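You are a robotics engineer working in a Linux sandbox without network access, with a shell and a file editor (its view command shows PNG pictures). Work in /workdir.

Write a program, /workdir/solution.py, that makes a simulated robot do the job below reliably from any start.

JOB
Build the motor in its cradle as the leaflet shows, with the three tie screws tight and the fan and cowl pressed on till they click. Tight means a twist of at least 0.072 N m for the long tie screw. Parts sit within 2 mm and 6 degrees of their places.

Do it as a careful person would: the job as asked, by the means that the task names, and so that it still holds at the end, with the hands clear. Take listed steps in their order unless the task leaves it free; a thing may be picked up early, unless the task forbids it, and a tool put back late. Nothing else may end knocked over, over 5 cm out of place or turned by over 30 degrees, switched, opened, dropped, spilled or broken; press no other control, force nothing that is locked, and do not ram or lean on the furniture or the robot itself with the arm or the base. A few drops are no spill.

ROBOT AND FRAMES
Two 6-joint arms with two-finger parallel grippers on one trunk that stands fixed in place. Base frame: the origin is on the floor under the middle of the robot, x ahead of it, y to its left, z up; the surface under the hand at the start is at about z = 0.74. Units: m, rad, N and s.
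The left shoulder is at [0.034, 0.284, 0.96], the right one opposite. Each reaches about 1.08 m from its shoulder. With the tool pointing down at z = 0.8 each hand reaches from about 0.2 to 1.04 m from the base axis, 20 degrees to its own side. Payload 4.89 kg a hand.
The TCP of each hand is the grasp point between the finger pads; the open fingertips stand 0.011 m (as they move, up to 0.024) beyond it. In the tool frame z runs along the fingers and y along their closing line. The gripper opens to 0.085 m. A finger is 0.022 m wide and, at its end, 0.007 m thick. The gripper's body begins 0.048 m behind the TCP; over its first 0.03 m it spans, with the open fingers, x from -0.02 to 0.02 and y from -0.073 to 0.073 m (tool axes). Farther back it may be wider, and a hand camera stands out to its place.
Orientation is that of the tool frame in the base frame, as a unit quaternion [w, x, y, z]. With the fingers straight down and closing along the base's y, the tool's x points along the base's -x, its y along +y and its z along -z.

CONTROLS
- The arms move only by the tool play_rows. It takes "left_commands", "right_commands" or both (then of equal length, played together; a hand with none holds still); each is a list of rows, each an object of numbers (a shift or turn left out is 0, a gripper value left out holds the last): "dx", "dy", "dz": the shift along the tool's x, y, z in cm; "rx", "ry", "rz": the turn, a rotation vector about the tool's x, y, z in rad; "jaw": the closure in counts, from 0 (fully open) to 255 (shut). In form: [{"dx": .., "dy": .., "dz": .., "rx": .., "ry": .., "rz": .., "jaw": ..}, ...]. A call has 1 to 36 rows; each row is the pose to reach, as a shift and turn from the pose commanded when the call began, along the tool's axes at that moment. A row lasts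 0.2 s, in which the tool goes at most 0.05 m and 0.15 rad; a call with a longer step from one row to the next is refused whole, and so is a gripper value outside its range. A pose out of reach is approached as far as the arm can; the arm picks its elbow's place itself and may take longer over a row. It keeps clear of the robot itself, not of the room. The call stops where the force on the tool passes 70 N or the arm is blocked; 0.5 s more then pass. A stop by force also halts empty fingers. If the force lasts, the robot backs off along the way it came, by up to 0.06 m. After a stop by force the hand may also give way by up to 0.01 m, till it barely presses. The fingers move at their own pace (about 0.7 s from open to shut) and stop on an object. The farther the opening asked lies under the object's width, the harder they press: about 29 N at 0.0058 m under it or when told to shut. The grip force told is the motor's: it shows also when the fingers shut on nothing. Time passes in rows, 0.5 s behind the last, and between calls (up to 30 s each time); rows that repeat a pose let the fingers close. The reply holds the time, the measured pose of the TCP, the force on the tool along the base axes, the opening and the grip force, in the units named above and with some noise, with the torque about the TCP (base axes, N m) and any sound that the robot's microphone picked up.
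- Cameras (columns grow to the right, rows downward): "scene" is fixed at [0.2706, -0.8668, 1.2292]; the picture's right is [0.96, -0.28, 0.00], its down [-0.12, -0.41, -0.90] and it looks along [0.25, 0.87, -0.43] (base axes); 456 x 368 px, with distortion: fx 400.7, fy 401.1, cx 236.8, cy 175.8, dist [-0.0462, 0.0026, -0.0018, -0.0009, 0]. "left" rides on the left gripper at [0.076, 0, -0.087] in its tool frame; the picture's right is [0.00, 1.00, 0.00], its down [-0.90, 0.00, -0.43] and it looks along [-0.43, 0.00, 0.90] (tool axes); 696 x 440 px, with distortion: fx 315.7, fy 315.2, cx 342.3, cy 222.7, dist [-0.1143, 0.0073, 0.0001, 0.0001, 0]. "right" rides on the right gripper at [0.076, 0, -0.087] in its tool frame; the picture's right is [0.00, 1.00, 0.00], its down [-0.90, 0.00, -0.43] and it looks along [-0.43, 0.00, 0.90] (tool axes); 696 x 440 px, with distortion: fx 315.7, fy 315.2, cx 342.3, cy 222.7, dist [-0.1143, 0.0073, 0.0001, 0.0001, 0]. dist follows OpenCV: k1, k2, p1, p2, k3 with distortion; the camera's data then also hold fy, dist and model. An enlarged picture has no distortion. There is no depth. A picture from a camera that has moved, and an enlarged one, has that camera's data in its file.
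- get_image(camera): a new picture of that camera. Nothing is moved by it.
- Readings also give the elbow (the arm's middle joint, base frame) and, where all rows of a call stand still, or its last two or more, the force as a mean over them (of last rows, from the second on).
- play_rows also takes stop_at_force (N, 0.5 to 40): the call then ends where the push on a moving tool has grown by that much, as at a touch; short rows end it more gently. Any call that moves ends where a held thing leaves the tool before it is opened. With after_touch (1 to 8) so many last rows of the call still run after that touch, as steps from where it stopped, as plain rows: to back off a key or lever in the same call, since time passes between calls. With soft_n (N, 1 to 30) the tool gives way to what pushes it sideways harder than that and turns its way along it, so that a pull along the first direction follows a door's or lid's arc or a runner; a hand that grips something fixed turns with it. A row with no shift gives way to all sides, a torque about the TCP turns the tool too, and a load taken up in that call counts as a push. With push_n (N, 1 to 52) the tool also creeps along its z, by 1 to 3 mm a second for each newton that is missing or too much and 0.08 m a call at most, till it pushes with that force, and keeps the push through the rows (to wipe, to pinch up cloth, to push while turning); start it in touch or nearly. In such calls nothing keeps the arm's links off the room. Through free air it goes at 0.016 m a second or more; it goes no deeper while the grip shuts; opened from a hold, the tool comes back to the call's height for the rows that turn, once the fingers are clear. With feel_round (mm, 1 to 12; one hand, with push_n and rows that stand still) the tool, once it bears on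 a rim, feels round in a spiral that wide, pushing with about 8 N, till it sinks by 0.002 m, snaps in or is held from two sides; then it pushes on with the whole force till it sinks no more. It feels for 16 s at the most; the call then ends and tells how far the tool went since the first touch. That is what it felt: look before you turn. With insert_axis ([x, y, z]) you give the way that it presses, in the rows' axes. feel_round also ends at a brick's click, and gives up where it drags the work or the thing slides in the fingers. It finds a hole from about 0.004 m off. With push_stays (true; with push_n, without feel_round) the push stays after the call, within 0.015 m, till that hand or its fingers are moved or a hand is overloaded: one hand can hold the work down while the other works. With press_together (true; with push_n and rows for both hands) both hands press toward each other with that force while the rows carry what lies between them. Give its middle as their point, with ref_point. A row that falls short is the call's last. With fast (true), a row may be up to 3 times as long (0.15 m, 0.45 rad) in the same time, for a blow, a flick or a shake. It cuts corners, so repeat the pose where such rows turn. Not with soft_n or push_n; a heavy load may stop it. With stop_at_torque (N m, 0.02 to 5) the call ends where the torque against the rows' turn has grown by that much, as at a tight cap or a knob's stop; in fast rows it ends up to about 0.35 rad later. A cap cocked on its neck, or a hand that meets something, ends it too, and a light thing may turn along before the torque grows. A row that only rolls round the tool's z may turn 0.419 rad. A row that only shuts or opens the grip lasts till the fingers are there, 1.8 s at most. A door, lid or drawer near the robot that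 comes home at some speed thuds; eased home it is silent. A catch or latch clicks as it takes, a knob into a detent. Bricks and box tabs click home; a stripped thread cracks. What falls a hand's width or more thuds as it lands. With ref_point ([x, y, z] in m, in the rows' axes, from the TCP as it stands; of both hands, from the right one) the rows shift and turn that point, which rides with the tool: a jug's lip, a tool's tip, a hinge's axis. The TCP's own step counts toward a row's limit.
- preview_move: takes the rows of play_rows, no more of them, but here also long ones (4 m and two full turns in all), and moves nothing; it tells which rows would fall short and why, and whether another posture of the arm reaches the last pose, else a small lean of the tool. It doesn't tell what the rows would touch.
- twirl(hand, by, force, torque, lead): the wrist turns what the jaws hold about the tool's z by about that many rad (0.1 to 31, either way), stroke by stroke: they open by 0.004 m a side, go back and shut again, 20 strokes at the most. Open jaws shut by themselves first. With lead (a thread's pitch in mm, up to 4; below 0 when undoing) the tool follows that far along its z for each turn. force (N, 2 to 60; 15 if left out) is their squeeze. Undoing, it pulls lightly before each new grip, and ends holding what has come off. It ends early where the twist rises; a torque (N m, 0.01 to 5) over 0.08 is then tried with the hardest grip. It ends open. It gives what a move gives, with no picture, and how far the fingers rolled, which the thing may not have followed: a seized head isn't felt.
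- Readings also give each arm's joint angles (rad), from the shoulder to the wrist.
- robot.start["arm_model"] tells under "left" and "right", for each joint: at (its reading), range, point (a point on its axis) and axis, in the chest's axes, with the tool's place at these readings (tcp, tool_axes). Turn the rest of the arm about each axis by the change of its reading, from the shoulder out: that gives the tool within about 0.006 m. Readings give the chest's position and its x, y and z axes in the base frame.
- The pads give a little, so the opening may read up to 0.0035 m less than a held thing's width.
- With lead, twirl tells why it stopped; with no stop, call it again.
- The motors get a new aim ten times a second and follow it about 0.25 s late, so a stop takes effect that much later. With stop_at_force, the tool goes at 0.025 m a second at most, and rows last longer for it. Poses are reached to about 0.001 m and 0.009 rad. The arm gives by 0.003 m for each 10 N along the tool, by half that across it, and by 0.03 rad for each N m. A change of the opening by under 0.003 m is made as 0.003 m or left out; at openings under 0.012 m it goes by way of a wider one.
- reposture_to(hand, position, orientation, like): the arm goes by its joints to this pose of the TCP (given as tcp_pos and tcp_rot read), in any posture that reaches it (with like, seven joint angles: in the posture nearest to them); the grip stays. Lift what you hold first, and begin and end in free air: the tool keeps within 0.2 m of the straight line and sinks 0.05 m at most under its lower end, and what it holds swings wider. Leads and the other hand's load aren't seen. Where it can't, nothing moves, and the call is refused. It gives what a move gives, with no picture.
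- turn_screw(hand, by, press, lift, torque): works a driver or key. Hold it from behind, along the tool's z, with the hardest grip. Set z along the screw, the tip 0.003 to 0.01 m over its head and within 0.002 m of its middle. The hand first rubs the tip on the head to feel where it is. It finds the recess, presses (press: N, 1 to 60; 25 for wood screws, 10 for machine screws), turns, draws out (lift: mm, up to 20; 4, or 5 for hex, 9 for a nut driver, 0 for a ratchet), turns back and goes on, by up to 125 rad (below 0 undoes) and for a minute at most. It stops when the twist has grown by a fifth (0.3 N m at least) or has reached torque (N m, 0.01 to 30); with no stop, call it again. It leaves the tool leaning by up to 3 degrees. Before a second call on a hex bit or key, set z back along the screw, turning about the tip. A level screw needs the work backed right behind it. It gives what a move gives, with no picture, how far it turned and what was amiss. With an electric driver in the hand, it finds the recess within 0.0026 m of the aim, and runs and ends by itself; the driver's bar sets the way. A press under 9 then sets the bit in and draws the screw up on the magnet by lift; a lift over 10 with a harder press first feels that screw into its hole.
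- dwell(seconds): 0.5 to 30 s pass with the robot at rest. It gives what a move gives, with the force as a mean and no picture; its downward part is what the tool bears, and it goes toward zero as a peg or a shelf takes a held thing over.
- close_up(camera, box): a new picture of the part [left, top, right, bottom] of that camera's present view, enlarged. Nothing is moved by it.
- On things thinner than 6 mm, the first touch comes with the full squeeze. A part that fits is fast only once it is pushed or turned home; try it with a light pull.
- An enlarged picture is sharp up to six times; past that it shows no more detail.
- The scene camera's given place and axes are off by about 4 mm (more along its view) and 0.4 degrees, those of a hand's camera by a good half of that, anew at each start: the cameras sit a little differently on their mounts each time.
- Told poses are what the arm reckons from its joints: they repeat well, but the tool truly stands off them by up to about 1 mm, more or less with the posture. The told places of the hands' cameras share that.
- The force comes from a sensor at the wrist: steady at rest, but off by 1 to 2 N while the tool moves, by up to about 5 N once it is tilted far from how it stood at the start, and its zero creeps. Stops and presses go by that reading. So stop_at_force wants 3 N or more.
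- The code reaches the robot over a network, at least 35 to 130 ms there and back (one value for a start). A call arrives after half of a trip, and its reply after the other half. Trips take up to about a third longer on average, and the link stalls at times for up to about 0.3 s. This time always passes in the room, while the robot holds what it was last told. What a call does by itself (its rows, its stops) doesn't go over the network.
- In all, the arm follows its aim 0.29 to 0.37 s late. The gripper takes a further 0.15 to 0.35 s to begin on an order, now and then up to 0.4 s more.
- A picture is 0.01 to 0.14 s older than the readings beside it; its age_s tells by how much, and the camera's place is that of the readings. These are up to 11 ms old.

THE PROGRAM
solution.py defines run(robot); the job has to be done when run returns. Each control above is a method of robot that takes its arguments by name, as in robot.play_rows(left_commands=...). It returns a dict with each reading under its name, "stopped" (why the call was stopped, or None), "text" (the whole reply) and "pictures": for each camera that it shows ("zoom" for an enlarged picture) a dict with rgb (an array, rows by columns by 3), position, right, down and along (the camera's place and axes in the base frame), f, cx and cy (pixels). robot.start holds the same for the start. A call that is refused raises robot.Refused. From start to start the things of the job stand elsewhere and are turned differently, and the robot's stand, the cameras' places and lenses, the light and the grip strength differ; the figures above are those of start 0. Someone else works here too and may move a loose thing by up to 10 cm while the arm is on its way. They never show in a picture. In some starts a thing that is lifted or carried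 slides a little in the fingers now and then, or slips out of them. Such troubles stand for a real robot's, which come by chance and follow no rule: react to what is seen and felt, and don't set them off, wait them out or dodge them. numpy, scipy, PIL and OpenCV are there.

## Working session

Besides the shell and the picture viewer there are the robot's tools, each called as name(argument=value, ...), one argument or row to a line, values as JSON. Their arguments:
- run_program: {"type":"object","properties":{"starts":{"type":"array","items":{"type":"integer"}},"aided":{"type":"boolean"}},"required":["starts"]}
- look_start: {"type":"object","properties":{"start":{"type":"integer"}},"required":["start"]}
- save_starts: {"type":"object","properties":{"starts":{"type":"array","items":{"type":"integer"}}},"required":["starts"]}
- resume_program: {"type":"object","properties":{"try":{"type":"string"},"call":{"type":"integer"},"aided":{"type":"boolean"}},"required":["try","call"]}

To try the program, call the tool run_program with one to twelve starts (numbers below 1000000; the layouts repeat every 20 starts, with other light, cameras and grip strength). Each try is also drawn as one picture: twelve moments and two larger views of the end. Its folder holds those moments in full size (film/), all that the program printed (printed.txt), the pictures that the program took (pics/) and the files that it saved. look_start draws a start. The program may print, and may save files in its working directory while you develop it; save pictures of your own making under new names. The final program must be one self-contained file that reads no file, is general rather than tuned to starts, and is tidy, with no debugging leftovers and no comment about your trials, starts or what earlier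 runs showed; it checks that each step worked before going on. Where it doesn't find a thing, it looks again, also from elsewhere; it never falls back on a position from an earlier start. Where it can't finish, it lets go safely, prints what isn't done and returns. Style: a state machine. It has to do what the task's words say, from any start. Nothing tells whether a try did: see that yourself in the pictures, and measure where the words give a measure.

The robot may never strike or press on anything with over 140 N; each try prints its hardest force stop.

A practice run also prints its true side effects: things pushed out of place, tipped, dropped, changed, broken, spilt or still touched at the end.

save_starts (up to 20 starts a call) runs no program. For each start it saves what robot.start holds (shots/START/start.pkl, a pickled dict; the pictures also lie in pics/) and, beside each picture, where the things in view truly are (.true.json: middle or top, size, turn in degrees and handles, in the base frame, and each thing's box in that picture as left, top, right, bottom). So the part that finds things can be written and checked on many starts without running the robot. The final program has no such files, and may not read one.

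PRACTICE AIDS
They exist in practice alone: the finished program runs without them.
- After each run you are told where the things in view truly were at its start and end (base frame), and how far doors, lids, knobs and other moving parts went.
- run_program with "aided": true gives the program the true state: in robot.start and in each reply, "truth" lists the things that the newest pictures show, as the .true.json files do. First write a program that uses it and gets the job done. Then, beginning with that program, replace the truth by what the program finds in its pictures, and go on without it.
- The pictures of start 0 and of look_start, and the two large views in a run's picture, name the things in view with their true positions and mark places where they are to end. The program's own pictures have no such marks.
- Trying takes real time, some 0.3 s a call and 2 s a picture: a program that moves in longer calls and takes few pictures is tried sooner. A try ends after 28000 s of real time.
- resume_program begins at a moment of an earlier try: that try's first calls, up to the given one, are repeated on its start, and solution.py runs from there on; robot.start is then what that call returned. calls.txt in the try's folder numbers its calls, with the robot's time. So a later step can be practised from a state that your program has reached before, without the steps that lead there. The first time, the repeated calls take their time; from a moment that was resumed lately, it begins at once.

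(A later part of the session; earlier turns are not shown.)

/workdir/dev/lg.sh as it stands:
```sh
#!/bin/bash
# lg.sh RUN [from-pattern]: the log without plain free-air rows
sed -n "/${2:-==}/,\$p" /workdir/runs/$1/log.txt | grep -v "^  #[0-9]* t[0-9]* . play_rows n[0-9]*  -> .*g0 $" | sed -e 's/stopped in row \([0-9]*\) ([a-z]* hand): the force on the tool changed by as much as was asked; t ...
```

resume_program(
  try="018_start0",
  call=228,
  aided=true,
)

```text
start 0: the program ran to its end; ended at 410 s after 3 calls; force stops 0; side effects: none; picture: runs/019_start0/film.png
truly, at the start (base frame, m): round motor flange middle [0.356, 0.097, 0.752], turned -95.0 degrees; small sealed bearing middle [0.336, 0.321, 0.744], turned -122.0 degrees; small sealed bearing middle [0.413, 0.394, 0.744], turned -104.0 degrees; finned motor stator middle [0.567, 0.148, 0.773], turned -80.0 degrees; motor rotor middle [0.495, 0.315, 0.81], turned -90.0 degrees; motor end shield middle [0.358, -0.033, 0.759], turned -105.0 degrees; rubber shaft seal middle [0.423, -0.266, 0.744], turned -88.0 degrees; long tie screw middle [0.525, -0.127, 0.776], turned -90.0 degrees; long tie screw middle [0.525, -0.165, 0.776], turned -90.0 degrees; long tie screw middle [0.525, -0.203, 0.776], turned -90.0 degrees; cooling fan middle [0.38, -0.164, 0.746], turned -120.0 degrees; fan cowl middle [0.363, -0.362, 0.76], turned -114.0 degrees; cross screwdriver middle [0.518, -0.295, 0.845], turned 102.0 degrees; masking tape middle [0.805, -0.335, 0.752], turned -84.0 degrees; marker pen middle [0.805, -0.505, 0.749], turned -25.0 degrees; leaflet middle [0.784, 0.003, 0.873], turned -85.0 degrees
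truly, at the end (base frame, m): round motor flange middle [0.455, 0.025, 0.783], turned -90.0 degrees; small sealed bearing middle [0.455, 0.025, 0.848], turned -104.0 degrees; finned motor stator middle [0.455, 0.025, 0.814], turned -80.0 degrees; motor rotor middle [0.455, 0.025, 0.82], turned -90.0 degrees; motor end shield middle [0.461, 0.025, 0.846], turned -90.0 degrees; rubber shaft seal middle [0.423, -0.266, 0.744], turned -88.0 degrees; long tie screw middle [0.493, 0.025, 0.828], turned -45.0 degrees; long tie screw middle [0.436, 0.058, 0.828], turned -105.0 degrees; long tie screw middle [0.436, -0.008, 0.828], turned -29.0 degrees; cooling fan middle [0.38, -0.164, 0.746], turned -120.0 degrees; fan cowl middle [0.363, -0.362, 0.76], turned -114.0 degrees; cross screwdriver middle [0.518, -0.295, 0.845], turned 102.0 degrees; masking tape middle [0.805, -0.335, 0.752], turned -84.0 degrees; marker pen middle [0.805, -0.505, 0.749], turned -25.0 degrees; leaflet middle [0.784, 0.003, 0.873], turned -85.0 degrees
Traceback (most recent call last):
  File "solution.py", line 1124, in run
    b.run()
    ~~~~~^^
  File "solution.py", line 811, in run
    state = state()
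  File "solution.py", line 1133, in test
    b.choose(); b.locate(); b.grip(); arm.grip(0)
                ~~~~~~~~^^
  File "solution.py", line 1094, in g
    r = f(self, *a, **k)
  File "solution.py", line 931, in locate
    raise Trouble("lost sight of the " + thing.shape.name)
<run_path>.Trouble: lost sight of the screwdriver

calls 231 t 410.1 todo ['screwdriver', 'seal', 'fan', 'cowl']
```

```bash
cd /workdir && dev/lg.sh 019_start0 == 900 | grep -v "dwell\|^== [lgc]"
```

```text
  preview every row is in reach
   fit m001 screwdriver score 0.26 at (518.3 -299.4 3.0) yaw -0.5 tilt (0.5 0.2) moved [-2.77  4.25  0.11] dyaw -0.4 measure
Traceback (most recent call last):
  File "solution.py", line 1124, in run
    b.run()
    ~~~~~^^
  File "solution.py", line 811, in run
    state = state()
  File "solution.py", line 1133, in test
    b.choose(); b.locate(); b.grip(); arm.grip(0)
                ~~~~~~~~^^
  File "solution.py", line 1094, in g
    r = f(self, *a, **k)
  File "solution.py", line 931, in locate
    raise Trouble("lost sight of the " + thing.shape.name)
<run_path>.Trouble: lost sight of the screwdriver
```

```bash
cd /workdir; ls; ls runs; wc -l src/*.py dev/*; cat src/a_head.py src/b_shape.py src/b_table.py
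```

```text
dev
pics
runs
shots
solution.py
src
start0
v
002_start0
003_start0
004_start0
005_start0
006_start0
007_start0
008_start0
009_start0
010_start1
010_start2
010_start4
010_start7
011_start1
012_start1
013_start1
014_start0
015_start0
016_start0
017_start0
018_start0
019_start0
   77 src/a_head.py
  119 src/b_shape.py
   61 src/b_table.py
  276 src/c_vision.py
  129 src/d_arm.py
   91 src/e_bench.py
  278 src/f_task.py
    0 dev/MR.pkl
   57 dev/base0.py
    3 dev/build.sh
   31 dev/cfg.py
   64 dev/geo.py
    3 dev/lg.sh
   96 dev/log.py
   17 dev/mont.py
   23 dev/rect.py
    7 dev/t1.py
   26 dev/t2.py
   34 dev/t3.py
   18 dev/t4.py
   16 dev/t5.py
   13 dev/t6.py
   22 dev/x1.py
    7 dev/x2.py
 1468 total
"""Builds the small motor in its cradle as the leaflet shows.

The hand cameras find every part by fitting its edges.  A state machine takes
the parts in the leaflet's order; each step looks again before it grips, checks
the part in the fingers, sets it by feel and checks the result in a picture.
"""
import cv2
import numpy as np
from scipy.spatial.transform import Rotation

MM = 1e-3
DEG = np.pi / 180
UP = np.array([0.0, 0.0, 1.0])
DOWN = np.diag([-1.0, 1.0, -1.0])             # tool axes with the fingers straight down
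TABLE = 0.74                                  # the table's height as told; calibration refines it
WORK_AREA = np.array([[0.15, -0.6], [0.76, 0.6]])


# ------------------------------------------------------------------ geometry

def turn(vector):
    return Rotation.from_rotvec(vector).as_matrix()


def turn_vector(matrix):
    return Rotation.from_matrix(matrix).as_rotvec()


def yawed(angle):
    return turn(UP * angle)


def wrap(angle, period=2 * np.pi):
    return (angle + period / 2) % period - period / 2


def unit(vector):
    return vector / np.maximum(np.linalg.norm(vector, axis=-1, keepdims=True), 1e-12)


def norm(vector):
    return float(np.linalg.norm(vector))


class Pose:
    """A place p and axes R."""

    def __init__(self, p=(0, 0, 0), R=None):
        self.p = np.array(p, float)
        self.R = np.eye(3) if R is None else np.array(R, float)

    def __mul__(self, other):
        return Pose(self.at(other.p), self.R @ other.R)

    def inverse(self):
        return Pose(-self.R.T @ self.p, self.R.T)

    def at(self, points):
        return np.asarray(points, float) @ self.R.T + self.p

    def local(self, points):
        return (np.asarray(points, float) - self.p) @ self.R

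    def moved(self, shift):
        return Pose(self.p + shift, self.R)

    def raised(self, height):
        return self.moved(UP * height)

    @property
    def yaw(self):
        return float(np.arctan2(self.R[1, 0], self.R[0, 0]))

    @property
    def tilt(self):
        return float(np.arccos(np.clip(self.R[2, 2], -1, 1)))


# -------------------------------------------------------------------- shapes

class Shape:
    """The edges and solids of a thing, given in mm about its axis, z up from its foot.

    Its first top rings show from above.  It looks the same after a turn by period degrees (0: by any turn).
    It waits on the table, or in a stand: a shape whose own foot is sunk below the thing's.
    """

    def __init__(self, name, radius=0, height=0, top=0, period=0, stand=None, sunk=0):
        self.name, self.radius, self.height = name, radius * MM, height * MM
        self.top, self.period, self.stand, self.sunk = top, period * DEG, stand, sunk * MM
        self.middle = UP * self.height / 2
        self.rings, self.lines, self.walls, self.tubes, self.boxes = [], [], [], [], []

    @staticmethod
    def spots(at):
        """The axis itself, or the places (distance, first angle, count) evenly round it."""
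        if at is None:
            return [(0.0, 0.0)]
        distance, first, count = at
        angles = first * DEG + np.arange(count) * 2 * np.pi / count
        return list(zip(distance * np.cos(angles), distance * np.sin(angles)))

    def ring(self, *radius_heights, at=None, arc=(0, 360)):
        for radius, z in radius_heights:
            for x, y in self.spots(at):
                phase = np.arctan2(y, x)
                self.rings.append((x * MM, y * MM, radius * MM, z * MM, phase + arc[0] * DEG, phase + arc[1] * DEG))
        return self

    def line(self, *corners, count=1):
        """A chain of straight edges, repeated count times round the axis."""
        for k in range(count):
            chain = np.array(corners, float) * MM @ yawed(2 * np.pi * k / count).T
            self.lines += zip(chain[:-1], chain[1:])
        return self

    def tube(self, inner, outer, foot, top, at=None, wall=True):
        """A solid that hides what is behind it; with wall, its contour is an edge."""
        for x, y in self.spots(at):
            self.tubes.append(np.array([x, y, inner, outer, foot, top]) * MM)
            if wall:
                self.wall((outer, foot), (outer, top), at=(np.hypot(x, y), np.arctan2(y, x) / DEG, 1))
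        return self

    def wall(self, lower, upper, at=None):
        for x, y in self.spots(at):
            self.walls.append(np.array([x, y, *lower, *upper]) * MM)
        return self

    def box(self, low, high, count=1):
        for k in range(count):
            self.boxes.append((np.array(low) * MM, np.array(high) * MM, yawed(2 * np.pi * k / count)))
        return self

    def hull(self, pose):
        """Points that span the thing at a pose."""
        return pose.at([[x * self.radius, y * self.radius, z] for x, y in ((1, 0), (0, 1), (-1, 0), (0, -1))
                        for z in (0, self.height)])

    def turns(self, pose):
        """The pose with every yaw that needs a try of its own."""
        count = max(1, round(self.period / (3 * DEG)))
        return [Pose(pose.p, pose.R @ yawed(self.period * (k - count // 2) / count)) for k in range(count)]

    def edges(self, eye, spacing):
        """Points along all edges as seen from eye, their directions and their edges' numbers."""
        points, tangents = [], []
        for x, y, radius, z, first, last in self.rings:
            count = max(4, int((last - first) * radius / spacing))
            angles = first + (np.arange(count) + 0.5) / count * (last - first)
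            cos, sin, level = np.cos(angles), np.sin(angles), np.zeros(count)
            points.append(np.column_stack([x + radius * cos, y + radius * sin, z + level]))
            tangents.append(np.column_stack([-sin, cos, level]))
        lines = list(self.lines)
        for x, y, r0, z0, r1, z1 in self.walls:
            away = np.hypot(eye[0] - x, eye[1] - y)
            graze = (r0 + (eye[2] - z0) * (r1 - r0) / (z1 - z0)) / max(away, 1e-6)
            for side in (-1, 1) if abs(graze) < 0.8 else ():
                angle = np.arctan2(eye[1] - y, eye[0] - x) + side * np.arccos(graze)
                cos, sin = np.cos(angle), np.sin(angle)
                lines.append((np.array([x + r0 * cos, y + r0 * sin, z0]), np.array([x + r1 * cos, y + r1 * sin, z1])))
        for start, end in lines:
            seen = norm(np.cross(end - start, unit(start - eye)))
            count = max(1, int(seen / spacing))
            points.append(start + np.outer((np.arange(count) + 0.5) / count, end - start))
            tangents.append(np.tile(unit(end - start), (count, 1)))
        tags = np.repeat(np.arange(len(points)), [len(p) for p in points])
        return np.vstack(points), np.vstack(tangents), tags

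    def hides(self, points, eye, skin=0.35 * MM):
        """Which points have one of the solids between themselves and the eye."""
        ray = unit(eye - points) + 1e-9
        flat = np.sum(ray[:, :2] ** 2, 1)
        hidden = np.zeros(len(points), bool)

        def within(offset, radius):
            middle = -np.sum(offset * ray[:, :2], 1) / flat
            half = np.sqrt(np.maximum(middle ** 2 - (np.sum(offset ** 2, 1) - radius ** 2) / flat, 0))
            return middle - half, middle + half

        for x, y, inner, outer, foot, top in self.tubes:
            low, high = (foot + skin - points[:, 2]) / ray[:, 2], (top - skin - points[:, 2]) / ray[:, 2]
            enter, leave = within(points[:, :2] - [x, y], outer - skin)
            enter = np.maximum(np.maximum(enter, np.minimum(low, high)), 0)
            leave = np.minimum(leave, np.maximum(low, high))
            depth = np.maximum(leave - enter, 0)
            if inner:
                first, last = within(points[:, :2] - [x, y], inner + skin)
                depth -= np.maximum(np.minimum(leave, last) - np.maximum(enter, first), 0)
            hidden |= depth > skin
        for low, high, axes in self.boxes:
            start, way = points @ axes, ray @ axes + 1e-9
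            a, b = (low + skin - start) / way, (high - skin - start) / way
            hidden |= np.maximum(a, b).min(1) - np.maximum(np.minimum(a, b).max(1), 0) > skin
        return hidden


BOSSES, PINS = (38, 0, 3), (38, 60, 3)        # where the screws and the cradle's pins stand

PLATE = Shape("cradle's plate", 75, 6).tube(0, 60, 0, 6)
STAND = Shape("rotor stand", 26, 42).tube(0, 19, 0, 42)
RACK = Shape("screw rack", 22, 36).tube(0, 12, 0, 36)
HOLDER = (Shape("screwdriver holder", 19, 74, period=90)
          .ring((4.2, 74)).line((13, -11, 74), (13, 11, 74), count=4).box((-13, -13, 0), (13, 13, 74)))
CRADLE = (Shape("cradle", 46, 46, top=2, period=120, stand=PLATE)
          .ring((45.7, 33.4), (26.25, 33.6)).tube(26, 46, 6, 34)
          .ring((3.15, 43.3), (1, 45.7), at=PINS).tube(0, 3.15, 34, 43.3, at=PINS))
FLANGE = (Shape("flange", 46, 24, top=4, period=120)
          .ring((45.55, 9.8), (30.35, 14), (14.05, 22), (5.5, 15), (16.1, 21.8), (6.48, 16), (13.05, 21), (29.2, 12.8))
          .ring((46, 4.5), (32.05, 10.3))
          .ring((5.85, 23.8), (4.8, 24), (2.6, 21.7), at=BOSSES).ring((3.65, 9.6), at=PINS)
          .tube(5.5, 46, 4, 10).tube(29.2, 32, 10, 13.8, wall=False).tube(5.5, 16.4, 10, 16, wall=False)
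          .tube(13.1, 16.4, 10, 22).tube(3.6, 6.1, 10, 24, at=BOSSES))
BEARING = (Shape("bearing", 13, 8, top=3)
           .ring((12.5, 8), (10.92, 8), (7.18, 8), (5.6, 8), (12.94, 0.4)).tube(5.1, 13, 0, 8))
STATOR = (Shape("stator", 29, 66, top=2)
          .ring((25.85, 65.6), (28.8, 65), (29, 61.2), (29, 0.1), (26.2, 60.5))
          .tube(26, 29, 0, 66).tube(16, 26, 12, 54, wall=False))
ROTOR = (Shape("rotor", 15.5, 130, top=2, stand=STAND, sunk=5)
         .ring((13.6, 75.5), (14.5, 74), (14.6, 71.5), (3.2, 130), (4.45, 128.3), (4.5, 123.6), (6.8, 88.5))
         .tube(0, 15.4, 42, 70).tube(0, 14.5, 38, 75.5, wall=False).tube(0, 7, 75.5, 88.5)
         .tube(0, 4.95, 88.5, 97.5).tube(0, 4.5, 97.5, 128.3))
SHIELD = (Shape("end shield", 44, 37, top=4, period=120)
          .ring((5.45, 36.8), (22.76, 30.05), (24.67, 30.05), (17.0, 36.7), (25.7, 29))
          .ring((2.56, 25.4), at=BOSSES).ring((5.88, 26), at=BOSSES, arc=(-47, 47))
          .line((42, 4.3, 26), (21.8, 23.2, 26), count=3).line((42, -4.3, 26), (21.8, -23.2, 26), count=3)
          .tube(5.4, 17.2, 26, 37).tube(22.7, 25.8, 26, 29.6, wall=False).tube(5.4, 32, 20, 26, wall=False)
          .tube(2.6, 6, 0, 26, at=BOSSES).box((20, -13, 20), (33, 13, 26), count=3))
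SCREW = (Shape("tie screw", 4.5, 67, top=2, stand=RACK, sunk=3)
         .ring((3.25, 67), (4.35, 65.9), (4.4, 62.5)).tube(0, 4.4, 62.5, 66.5).tube(0, 2.45, 1, 62.5))
SEAL = (Shape("seal", 10, 9, top=3)
        .ring((10, 8.15), (9.2, 9), (5.46, 9), (4.64, 8.15), (10, 0.8)).tube(4.7, 10, 0, 9))
FAN = (Shape("fan", 23, 13, top=3, period=45)
       .ring((22.96, 1.8), (8, 12.85), (4.63, 13)).tube(4.7, 8, 0, 13, wall=False).tube(4.7, 23, 0, 1.8, wall=False)
       .line((8, 0.8, 12), (22.8, 0.8, 12), (22.8, -0.8, 12), (8, -0.8, 12), count=8)
       .box((8, -0.8, 0), (22.8, 0.8, 12), count=8))
COWL = (Shape("cowl", 29, 40, top=4, period=45)
        .ring((23.96, 40), (20.88, 39.9), (19.14, 39.9), (15.87, 39.9), (14.13, 39.9), (10.85, 39.9), (29, 0))
        .line((6, 0.8, 39.9), (24, 0.8, 39.9), count=8).line((6, -0.8, 39.9), (24, -0.8, 39.9), count=8)
        .tube(0, 29, 0, 36).tube(0, 27, 36, 39.9, wall=False))
DRIVER = (Shape("screwdriver", 17, 206, top=1, stand=HOLDER, sunk=2)
          .ring((16.3, 196), (16.3, 188), (12, 124)).wall((12.5, 126), (15.4, 152))
          .tube(0, 2.9, 8, 100).tube(0, 12.3, 105, 117).tube(0, 12, 101, 152, wall=False).tube(0, 15.6, 152, 196))


def fingertip_reach(opening):
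    """How far the fingertips stand beyond the TCP."""
    return float(np.interp(opening / MM, [0, 10, 18, 28, 38, 52, 65, 85],
                           [23.9, 24.0, 24.1, 23.6, 22.5, 20.2, 17.3, 10.7])) * MM


def fingers(opening):
    """The two fingers in the tool frame, a little larger than they are."""
    inner, tip = opening / 2 / MM - 0.5, fingertip_reach(opening) / MM + 1
    return (Shape("fingers").box((-12, inner, tip - 39), (12, inner + 9, tip), count=2)
            .box((-12, inner, tip - 39), (12, inner + 16, tip - 6), count=2)
            .box((-21, inner, -60), (21, 74, tip - 38), count=2))
```

```bash
cd /workdir; cat src/c_vision.py
```

```text
# -------------------------------------------------------------------- vision

class View:
    """An undistorted picture with its camera's pose and its brightness slopes."""

    def __init__(self, picture, mount=None, tint=None):
        rgb = np.ascontiguousarray(picture["rgb"])
        self.f, self.cx, self.cy = picture["f"], picture["cx"], picture["cy"]
        axes = np.column_stack([picture["right"], picture["down"], picture["along"]])
        self.told = Pose(picture["position"], Rotation.from_matrix(axes).as_matrix())
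        self.camera = self.told * mount if mount else self.told
        self.image = cv2.GaussianBlur(rgb.astype(np.float32), (0, 0), 1.1)
        self.size = np.array(rgb.shape[1::-1])
        self.dx = cv2.Sobel(self.image, cv2.CV_32F, 1, 0, scale=1 / 8)
        self.dy = cv2.Sobel(self.image, cv2.CV_32F, 0, 1, scale=1 / 8)
        self.grain = max(0.35, float(np.percentile(np.linalg.norm(self.dx, axis=2), 30)) * 1.3)
        self.tint, self.maps, self.blockers = tint, None, []

    def edge_maps(self):
        if self.maps is None:
            self.maps = direction_maps(self.dx / self.grain, self.dy / self.grain)
        return self.maps

    def table_colour(self):
        grid = np.stack(np.meshgrid(*np.linspace(*WORK_AREA, 60).T, [TABLE]), -1).reshape(-1, 3)
        uv = self.project(grid)
        return np.median(self.read(self.image, uv[self.inside(uv)]), axis=0)

    def bare(self, uv):
        """Which pixels have the table's colour, in light or shade."""
        shade = np.log((self.read(self.image, uv) + 8) / (self.tint + 8))
        grey = shade.mean(-1, keepdims=True)
        return (np.linalg.norm(shade - grey, axis=-1) < 0.16) & (grey[..., 0] > -0.75)

    def shows(self, uv, solids):
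        """Which pixels one of the solids covers."""
        far = self.camera.p + self.rays(uv).reshape(-1, 3)
        covered = np.zeros(len(far), bool)
        for shape, pose in solids:
            covered |= shape.hides(pose.local(far), pose.local(self.camera.p))
        return covered.reshape(uv.shape[:-1])

    def project(self, points):
        local = self.camera.local(points)
        depth = np.maximum(local[..., 2:], 1e-3)
        return local[..., :2] / depth * self.f + [self.cx, self.cy]

    def rays(self, uv):
        flat = (np.asarray(uv, float) - [self.cx, self.cy]) / self.f
        return np.concatenate([flat, np.ones_like(flat[..., :1])], -1) @ self.camera.R.T

    def on_level(self, uv, level):
        rays = self.rays(uv)
        return self.camera.p + rays * (level - self.camera.p[2]) / np.minimum(rays[..., 2:], -0.05)

    def inside(self, uv, margin=3):
        return np.all((uv >= margin) & (uv < self.size - margin), axis=-1)

    def scale(self, point):
        """Pixels to the metre at a point."""
        return self.f / max(self.camera.local(point)[2], 0.02)

    @staticmethod
    def read(image, uv):
        uv = np.asarray(uv, np.float32)
        flat = uv.reshape(-1, 2)
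        padded = np.pad(flat, ((0, -len(flat) % 1024), (0, 0))).reshape(-1, 1024, 2)
        values = cv2.remap(image, padded, None, cv2.INTER_LINEAR, borderMode=cv2.BORDER_REPLICATE)
        return values.reshape(-1, *image.shape[2:])[:len(flat)].reshape(*uv.shape[:-1], *image.shape[2:])

    def slopes(self, uv, normal):
        """The slopes of the colours across and along an edge, in units of the grain."""
        dx, dy = self.read(self.dx, uv), self.read(self.dy, uv)
        nx, ny = normal[..., :1], normal[..., 1:]
        return (dx * nx + dy * ny) / self.grain, (dy * nx - dx * ny) / self.grain


class Outline:
    """The edge points of a shape that a view shows, with their normals in the picture."""

    def __init__(self, view, shape, pose, blockers=(), spacing=5):
        eye = view.camera.p
        points, tangents, self.tags = shape.edges(pose.local(eye), spacing / view.scale(pose.at(shape.middle)))
        world = pose.at(points)
        uv = view.project(world)
        along = view.project(world + tangents @ pose.R.T * 1e-4) - uv
        keep = view.inside(uv) & ~shape.hides(points, pose.local(eye))
        for other, place in [*blockers, *view.blockers]:
            keep &= ~other.hides(place.local(world), place.local(eye))
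        along = unit(along[keep])
        self.points, self.uv, self.tags = points[keep], uv[keep], self.tags[keep]
        self.normal = np.column_stack([-along[:, 1], along[:, 0]])


def edge_worth(across, along):
    """Between 0 and 1: how much the slopes look like an edge of the wanted direction."""
    across, along = np.sum(across ** 2, axis=-1), np.sum(along ** 2, axis=-1)
    return np.maximum(across - 3 * along, 0) / (across + along + 12)


def nearest_edges(view, uv, normal, reach):
    """For each point the offset of the best edge within reach along its normal, and its weight."""
    steps = np.arange(-np.ceil(reach) - 1, np.ceil(reach) + 1.5, 0.5 if reach < 5 else 1.0)
    tangent = np.column_stack([normal[:, 1], -normal[:, 0]])
    line = uv[:, None] + steps[:, None] * normal[:, None]
    band = line[None] + np.array([-1.5, 0, 1.5])[:, None, None, None] * tangent[None, :, None]
    across, along = (slope.mean(0) for slope in view.slopes(band, normal[None, :, None]))
    strength, worth = np.linalg.norm(across, axis=-1), edge_worth(across, along)
    before, here, after = strength[:, :-2], strength[:, 1:-1], strength[:, 2:]
    merit = (here > before) * (here >= after) * worth[:, 1:-1] * here ** 0.3
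    merit *= np.exp(-(steps[1:-1] / reach) ** 2 * 1.5)
    rows, best = np.arange(len(uv)), merit.argmax(1)
    before, here, after = before[rows, best], here[rows, best], after[rows, best]
    between = 0.5 * (after - before) / np.maximum(2 * here - before - after, 1e-6)
    offset = steps[1:-1][best] + np.clip(between, -0.5, 0.5) * (steps[1] - steps[0])
    return offset, worth[rows, best + 1] * (merit[rows, best] > 0)


def edge_equations(view, outline, pose, reach):
    """Weighted equations of the edge offsets, in shifts and turns of the thing and of the camera."""
    world = pose.at(outline.points)
    offset, weight = nearest_edges(view, view.project(world), outline.normal, reach)
    local = view.camera.local(world)
    gain = np.column_stack([outline.normal, -np.sum(outline.normal * local[:, :2], 1) / local[:, 2]])
    metres = local[:, 2] / view.f
    outward = gain @ view.camera.R.T
    thing = np.hstack([outward, np.cross(world - pose.p, outward)])
    camera = -np.hstack([gain, np.cross(local, gain)])
    weight = weight / (1 + (offset / max(0.4 * reach, 0.8)) ** 2) ** 2
    return thing, camera, offset * metres, weight


def direction_maps(dx, dy, count=12):
    """For each of count directions, a picture of how well thin edges of that normal show."""
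    xx, xy, yy = np.sum(dx * dx, 2), np.sum(dx * dy, 2), np.sum(dy * dy, 2)
    whole, maps = xx + yy, []
    for angle in np.arange(count) * np.pi / count:
        cos, sin = np.float32(np.cos(angle)), np.float32(np.sin(angle))
        across = cos * cos * xx + 2 * cos * sin * xy + sin * sin * yy
        around = cv2.blur(across, (7, 7))
        maps.append(np.maximum(4 * across - 3 * whole, 0) / (0.7 * whole + 0.6 * around + 12))
    return np.array(maps)


def slide_scores(maps, uv, normal, reach):
    """The mean edge worth of an outline for each shift within reach (columns, rows)."""
    reach = np.asarray(reach, int)
    bins = np.round(np.arctan2(normal[:, 1], normal[:, 0]) / np.pi * len(maps)).astype(int) % len(maps)
    scores = np.zeros(2 * reach[::-1] + 1, np.float32)
    size = np.array(maps.shape[:0:-1])
    for point, k in zip(np.round(uv).astype(int), bins):
        low, high = np.maximum(point - reach, 0), np.minimum(point + reach + 1, size)
        if np.all(high > low):
            a, b = low - point + reach, high - point + reach
            scores[a[1]:b[1], a[0]:b[0]] += maps[k, low[1]:high[1], low[0]:high[0]]
    return scores / max(len(uv), 1)


def peaks(scores, count, apart):
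    """The best local maxima as (score, column, row)."""
    rows, columns = np.nonzero(scores >= cv2.dilate(scores, np.ones((2 * apart + 1,) * 2, np.uint8)))
    order = np.argsort(-scores[rows, columns])[:count]
    return [(float(scores[rows[k], columns[k]]), columns[k], rows[k]) for k in order]


class Fit:
    """A pose measured in a view: how well its edges show, and how firmly they fix the pose."""

    def __init__(self, pose, score=0.0, firmness=None):
        self.pose, self.score = pose, score
        self.firmness = np.zeros((6, 6)) if firmness is None else firmness


def slack(shift, swing, axes=np.eye(3), lever=(0, 0, 0)):
    """How far a pose may be off: mm along the axes, degrees about them round a pivot lever behind its foot."""
    effect = np.block([[axes, np.cross(axes.T, lever).T], [np.zeros((3, 3)), axes]])
    return effect @ np.diag(np.r_[np.multiply(shift, MM), np.multiply(swing, DEG)] ** 2) @ effect.T


def refine(view, shape, guess, spread, blockers=(), reaches=(6, 4, 3, 2, 1.5)):
    """Pulls a shape onto the edges near it, as far as the slack in spread lets it."""
    pose, prior = guess, np.linalg.inv(spread)
    for reach in reaches:
        outline = Outline(view, shape, pose, blockers)
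        if len(outline.uv) < 12:
            return Fit(pose)
        thing, _, offset, weight = edge_equations(view, outline, pose, reach)
        weight = weight * min(1.0, 60 / len(weight)) / (0.15 * MM) ** 2
        firmness = thing.T @ (thing * weight[:, None])
        away = np.r_[pose.p - guess.p, turn_vector(pose.R @ guess.R.T)]
        step = np.linalg.solve(firmness + prior, thing.T @ (offset * weight) - prior @ away)
        pose = Pose(pose.p + step[:3], turn(step[3:]) @ pose.R)
    offset, worth = nearest_edges(view, view.project(pose.at(outline.points)), outline.normal, 2)
    return Fit(pose, float(np.mean(worth * np.exp(-(offset / 1.3) ** 2))), firmness)


def match(view, shape, guess, spread, blockers=(), reach=4 * MM, variants=None, tries=3):
    """The best fit of a shape within reach of a guess, or of any variant of the guess."""
    found = []
    for start in variants or [guess]:
        outline = Outline(view, shape, start, blockers, spacing=7)
        if len(outline.uv) < 10:
            continue
        middle = start.at(outline.points.mean(0))
        pixels = int(min(reach * view.scale(middle), 150)) + 1
        scores = slide_scores(view.edge_maps(), outline.uv, outline.normal, (pixels, pixels))
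        slope = (view.project(middle + np.eye(3) * 1e-4) - view.project(middle)).T / 1e-4
        loose = spread[:3, :3] @ slope.T
        for score, column, row in peaks(cv2.GaussianBlur(scores, (0, 0), 1.0), tries, 3):
            shift = loose @ np.linalg.solve(slope @ loose, [column - pixels, row - pixels])
            found.append((score, start.moved(shift)))
    found.sort(key=lambda item: -item[0])
    fits = [refine(view, shape, pose, spread, blockers) for _, pose in found[:tries]]
    return max(fits, key=lambda fit: fit.score, default=Fit(guess))


def solve_mount(views, fits, start):
    """How the camera truly sits on its hand, and where the thing is that all views show."""
    spread = np.array([2.5 * MM] * 3 + [0.005] * 3 + [0.01] * 3 + [0.002, 0.002, 0.2])
    wobble = np.diag(np.square([0.25 * MM] * 3 + [0.002] * 3))
    matrix, pull = np.diag(1 / spread ** 2), np.zeros(12)
    for view, fit in zip(views, fits):
        axes, arm = view.told.R, fit.pose.p - view.told.p
        swing = np.cross(np.eye(3), arm).T
        effect = np.hstack([-np.block([[axes, swing @ axes], [np.zeros((3, 3)), axes]]), np.eye(6)])
        weight = np.linalg.inv(np.linalg.inv(fit.firmness + np.eye(6)) + wobble)
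        matrix += effect.T @ weight @ effect
        pull += effect.T @ weight @ np.r_[fit.pose.p - start.p, turn_vector(fit.pose.R @ start.R.T)]
    found = np.linalg.solve(matrix, pull)
    return Pose(found[:3], turn(found[3:6])), Pose(start.p + found[6:9], yawed(start.yaw + found[11]))


def standing(shape, pose):
    """The stand of a thing that waits at a pose, as a list of solids."""
    return [(shape.stand, pose.raised(-shape.sunk))] if shape.stand else []


def apartness(view, shape, pose):
    """Between 0 and 1: how well the thing covers the table and how much bare table is round it."""
    solids = [(shape, pose)] + standing(shape, pose)
    corners = view.project(np.vstack([solid.hull(place) for solid, place in solids]))
    pitch = (shape.stand or shape).radius / 14 * view.scale(pose.p)
    uv = np.stack(np.meshgrid(*(np.arange(a - 7 * pitch, b + 7 * pitch, pitch)
                                for a, b in zip(corners.min(0), corners.max(0)))), -1)
    away = cv2.distanceTransform(np.uint8(~view.shows(uv, solids)), cv2.DIST_L2, 3)
    seen, bare = view.inside(uv) & ~view.shows(uv, view.blockers), view.bare(uv)
    body, halo = away == 0, (away > 2.5) & (away < 4.5)
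    return float(np.sum(body & seen & ~bare) / max(body.sum(), 1) * np.mean(bare[halo & seen].tolist() or [0]))


def sightings(view, shape, table, count=4):
    """Fits of a waiting thing at the places of a view where its top rings show best."""
    level = table + shape.sunk
    corners = view.on_level([[0, 0], [view.size[0], 0], view.size, [0, view.size[1]]], level + shape.rings[0][3])
    low, high = np.maximum(corners[:, :2].min(0), WORK_AREA[0]), np.minimum(corners[:, :2].max(0), WORK_AREA[1])
    if np.any(high - low < 20 * MM):
        return []
    pitch = max(np.sqrt(np.prod(high - low)) / 500, min(shape.radius / 10, 1.25 * MM))
    grid = np.stack(np.meshgrid(*(np.arange(a, b, pitch) for a, b in zip(low, high))), -1)
    scores, planes = 0, {}
    for _, _, radius, z, _, _ in shape.rings[:shape.top]:
        key = round(z / (2 * MM))
        if key not in planes:
            flat = view.read(view.image, view.project(np.dstack([grid, np.full(grid.shape[:2], level + z)])))
            planes[key] = direction_maps(*(cv2.Sobel(flat, cv2.CV_32F, *way, scale=0.125 / view.grain)
                                           for way in ((1, 0), (0, 1))))
        angles = np.arange(24) * np.pi / 12
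        normal, half = np.column_stack([np.cos(angles), np.sin(angles)]), np.array(grid.shape[1::-1]) // 2
        scores = scores + slide_scores(planes[key], half + normal * radius / pitch, normal, half)
    fits = []
    for _, column, row in peaks(cv2.GaussianBlur(scores, (0, 0), 0.7), count, 6):
        guess = Pose([*(low + pitch * np.array([column, row])), level])
        fits.append(match(view, shape, guess, slack((2, 2, 0.5), (0.1, 0.1, 3)), standing(shape, guess),
                          reach=3 * MM, variants=shape.turns(guess), tries=2))
    return fits
```

```bash
cd /workdir; cat src/d_arm.py src/e_bench.py
```

```text
# ----------------------------------------------------------------------- arm

def tool(position, yaw=0.0, pitch=0.0):
    """A tool pose with the fingers down, turned by yaw and leaned forward by pitch."""
    return Pose(position, yawed(yaw) @ turn([0, -pitch, 0]) @ DOWN)


def heading(pose):
    """The yaw of a tool pose."""
    return float(np.arctan2(-pose.R[0, 1], pose.R[1, 1]))


def jaw_count(opening):
    return float(np.interp(opening / MM, [0, 10.4, 18.4, 28.4, 38.4, 52.4, 65.3, 85.2],
                           [255, 225, 200, 170, 140, 100, 60, 0]))


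class Arm:
    """One arm with its hand and camera, moved by absolute poses."""

    def __init__(self, robot, side):
        self.robot, self.side = robot, side
        self.take(robot.start)
        self.aim = self.pose
        self.lens = robot.start["pictures"][side]
        self.seat = self.pose.inverse() * View(self.lens).told     # the camera as told, in the tool frame
        self.mount = Pose()                                        # what calibration adds to that
        self.table, self.tint = TABLE, None                        # the table as this arm and camera find it

    def take(self, reply):
        w, x, y, z = reply[self.side + "_tcp_rot"]
        self.pose = Pose(reply[self.side + "_tcp_pos"], Rotation.from_quat([x, y, z, w]).as_matrix())
        self.force = np.array(reply[self.side + "_wrist_force"], float)
        self.moment = np.array(reply[self.side + "_moment"], float)
        self.opening, self.squeeze = reply[self.side + "_gripper_width"], reply[self.side + "_finger_force"]
        self.stopped, self.text = reply["stopped"], reply["text"]

    def commands(self, poses, jaw=None):
        rows = []
        for pose in poses:
            step = self.aim.inverse() * pose
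            values = np.r_[step.p * 100, turn_vector(step.R)].round(5).tolist()
            rows.append(dict(zip(("dx", "dy", "dz", "rx", "ry", "rz"), values)))
            if jaw is not None:
                rows[-1]["jaw"] = round(jaw)
        return {self.side + "_commands": rows}

    def reaches(self, *poses):
        return "would fall short" not in self.robot.preview_move(**self.commands(poses))["text"]

    def play(self, poses, jaw=None, **options):
        """Goes through poses, one a row.  Returns whether the call ran to its end."""
        for first in range(0, len(poses), 36):
            start, batch = self.aim, poses[first:first + 36]
            self.take(self.robot.play_rows(**self.commands(batch, jaw), **options))
            self.aim = batch[-1]
            if self.stopped:
                way = unit(self.aim.p - start.p)
                on_line = Pose(start.p + way * (way @ (self.pose.p - start.p)), self.aim.R)
                self.aim = on_line if "row's line" in self.stopped else self.pose
                return False
        return True

    def line(self, start, end, step):
        """Poses from start to end; the yaw changes without passing the half turn."""
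        first, last = heading(start), heading(end)
        lean = yawed(-first) @ start.R
        leaning = turn_vector(yawed(-last) @ end.R @ lean.T)
        count = int(np.ceil(max(norm(end.p - start.p) / step, (abs(last - first) + norm(leaning)) / 0.14, 1)))
        return [Pose(start.p + (end.p - start.p) * t, yawed(first + (last - first) * t) @ turn(leaning * t) @ lean)
                for t in np.arange(1, count + 1) / count]

    def move(self, *goals, step=0.035, jaw=None, **options):
        """Goes through free air along straight lines."""
        poses = []
        for goal in goals:
            poses += self.line(poses[-1] if poses else self.aim, goal, step)
        arrived = self.play(poses + poses[-1:], jaw, **options)
        off = self.aim.inverse() * self.pose
        if arrived and norm(off.p) < 2 * MM and norm(turn_vector(off.R)) < 0.02:
            self.aim = self.aim * Pose(off.p * 0.2, turn(turn_vector(off.R) * 0.2))
        return arrived and norm(off.p) < 5 * MM

    def settle(self, goal, point=(0, 0, 0)):
        """Nudges the aim till a point of the tool stands over where the goal pose has it."""
        for _ in range(2):
            miss = (goal.at(point) - self.pose.at(point)) * [1, 1, 0]
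            if norm(miss) > 0.75 * MM:
                self.play([self.aim.moved(0.7 * miss)] * 2)

    def grip(self, opening):
        self.play([self.aim], jaw_count(opening))

    def rest(self, seconds=0.5):
        self.take(self.robot.dwell(seconds=seconds))

    def overview(self):
        return self.picture([0, 0, *self.lens["rgb"].shape[1::-1]])

    def picture(self, box):
        reply = self.robot.close_up(camera=self.side, box=[int(value) for value in box])
        view = View(reply["pictures"]["zoom"], self.mount, self.tint)
        if self.tint is None:
            view.tint = self.tint = view.table_colour()
        view.blockers = [(fingers(self.opening), self.pose)]
        return view

    def look(self, points, margin=6 * MM):
        """An enlarged picture of the place where the points are."""
        local = (self.pose * self.seat * self.mount).local(np.atleast_2d(points))
        depth = np.maximum(local[:, 2:], 0.03)
        flat = local[:, :2] / depth
        squared = np.minimum(np.sum(flat ** 2, 1, keepdims=True), 2)
        k1, k2 = self.lens["dist"][:2]
        uv = flat * (1 + k1 * squared + k2 * squared ** 2) * self.lens["f"] + [self.lens["cx"], self.lens["cy"]]
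        pad = margin / depth * self.lens["f"]
        low, high = (uv - pad).min(0), (uv + pad).max(0)
        size = np.array(self.lens["rgb"].shape[1::-1])
        half = size / 2 * np.clip(np.max((high - low) / size), 1 / 6, 1)
        middle = np.clip((low + high) / 2, half, size - half)
        return self.picture([*(middle - half), *(middle + half)])

    def viewpoint(self, target, distance, yaw, slant, pitch=0.0):
        """The tool pose whose camera sees the target from that far, along a ray slanted forward."""
        pose = tool(target, yaw, pitch)
        ray = yawed(yaw) @ [np.sin(slant), 0, -np.cos(slant)]
        return pose.moved(-ray * distance - pose.R @ self.seat.p)

# --------------------------------------------------------------------- bench

COUNTS = {CRADLE: 1, FLANGE: 1, BEARING: 2, STATOR: 1, ROTOR: 1, SHIELD: 1, SCREW: 3, DRIVER: 1, SEAL: 1, FAN: 1,
          COWL: 1}


class Thing:
    def __init__(self, shape, pose, worth=0.0):
        self.shape, self.pose, self.worth = shape, pose, worth

    def overlaps(self, other):
        return norm((self.pose.p - other.pose.p)[:2]) < 0.8 * (self.shape.radius + other.shape.radius)


def underside(opening):
    """Points on the lowest faces of the gripper, its camera and the wrist, in the tool frame."""
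    half, tip = opening / 2 / MM, fingertip_reach(opening) / MM
    faces = [(-11, 11, half, half + 7, tip), (-11, 11, half, half + 14, tip - 6), (-20, 20, half, half + 30, -12),
             (-20, 20, 0, 73, -28), (-55, 100, 0, 20, -80), (-38, 38, 0, 38, -95), (-110, 110, 0, 110, -185)]
    points = [(x, side * y, z) for x0, x1, y0, y1, z in faces for side in (-1, 1)
              for x in np.linspace(x0, x1, 9) for y in np.linspace(y0, y1, 5)]
    return np.array(points) * MM


class Bench:
    """What is known to be on the table: waiting things, their stands, and the motor as far as it is built."""

    def __init__(self):
        self.loose, self.built, self.stands = [], [], []

    def having(self, shape):
        return [thing for thing in self.loose if thing.shape is shape]

    def missing(self):
        known = [thing.shape for thing in self.loose + self.built]
        return [shape for shape, count in COUNTS.items() if known.count(shape) < count]

    def topmost(self, shape):
        return [thing for thing in self.built if thing.shape is shape][-1]

    def solids(self, but=None):
        things = [thing for thing in self.loose + self.built + self.stands if thing is not but]
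        return ([(thing.shape, thing.pose) for thing in things]
                + [stand for thing in self.loose for stand in standing(thing.shape, thing.pose)])

    def learn(self, view, table, shapes):
        """Takes in the things of these shapes that a view shows; the best fit explains a place."""
        seen = []
        for shape in shapes:
            for fit in sightings(view, shape, table, COUNTS[shape] + 3):
                apart = 0.8 if shape is SCREW else apartness(view, shape, fit.pose)
                if fit.score > 0.42 and fit.score * apart > 0.3:
                    seen.append(Thing(shape, fit.pose, fit.score * apart))
        kept = []
        for thing in sorted(self.loose + seen, key=lambda thing: -thing.worth):
            alike = sum(other.shape is thing.shape for other in kept + self.built)
            if alike < COUNTS[thing.shape] and not any(thing.overlaps(other) for other in kept + self.built):
                kept.append(thing)
        self.loose = kept

    def riddles(self, view, table):
        """The corners of each patch on the table that no known thing explains, the largest first."""
        uv = np.stack(np.meshgrid(*(np.arange(0.0, size, 2) for size in view.size)), -1)
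        ground = view.on_level(uv, table)
        bare = view.bare(uv)
        known = cv2.dilate(np.uint8(view.shows(uv, self.solids() + view.blockers)), np.ones((7, 7), np.uint8))
        _, labels = cv2.connectedComponents(np.uint8(~bare))
        beyond = np.unique(labels[~np.all((ground[..., :2] > WORK_AREA[0]) & (ground[..., :2] < WORK_AREA[1]), -1)])
        count, labels = cv2.connectedComponents(np.uint8(~bare & (known == 0) & ~np.isin(labels, beyond)))
        patches = sorted((ground[labels == k] for k in range(1, count)), key=len, reverse=True)
        return [np.array([[x, y, table] for x in (p[:, 0].min(), p[:, 0].max()) for y in (p[:, 1].min(), p[:, 1].max())])
                for p in patches if len(p) >= 12]

    def posts(self, but=None):
        """All solids as upright cylinders: x, y, radius and top."""
        rows = []
        for shape, pose in self.solids(but):
            rows += [[*pose.at([x, y, 0])[:2], outer, pose.p[2] + top] for x, y, _, outer, _, top in shape.tubes]
            rows += [[*pose.at(axes @ (low + high) / 2)[:2], norm((high - low)[:2]) / 2, pose.p[2] + high[2]]
                     for low, high, axes in shape.boxes]
        return np.array(rows).reshape(-1, 4)


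def gaps(points, posts):
    """How far each point is beside and above each post."""
    beside = np.linalg.norm(points[:, None, :2] - posts[:, :2], axis=-1) - posts[:, 2]
    return beside, points[:, None, 2] - posts[:, 3]


def clearance(points, posts):
    return float(np.maximum(*gaps(points, posts)).min(initial=1.0))
```

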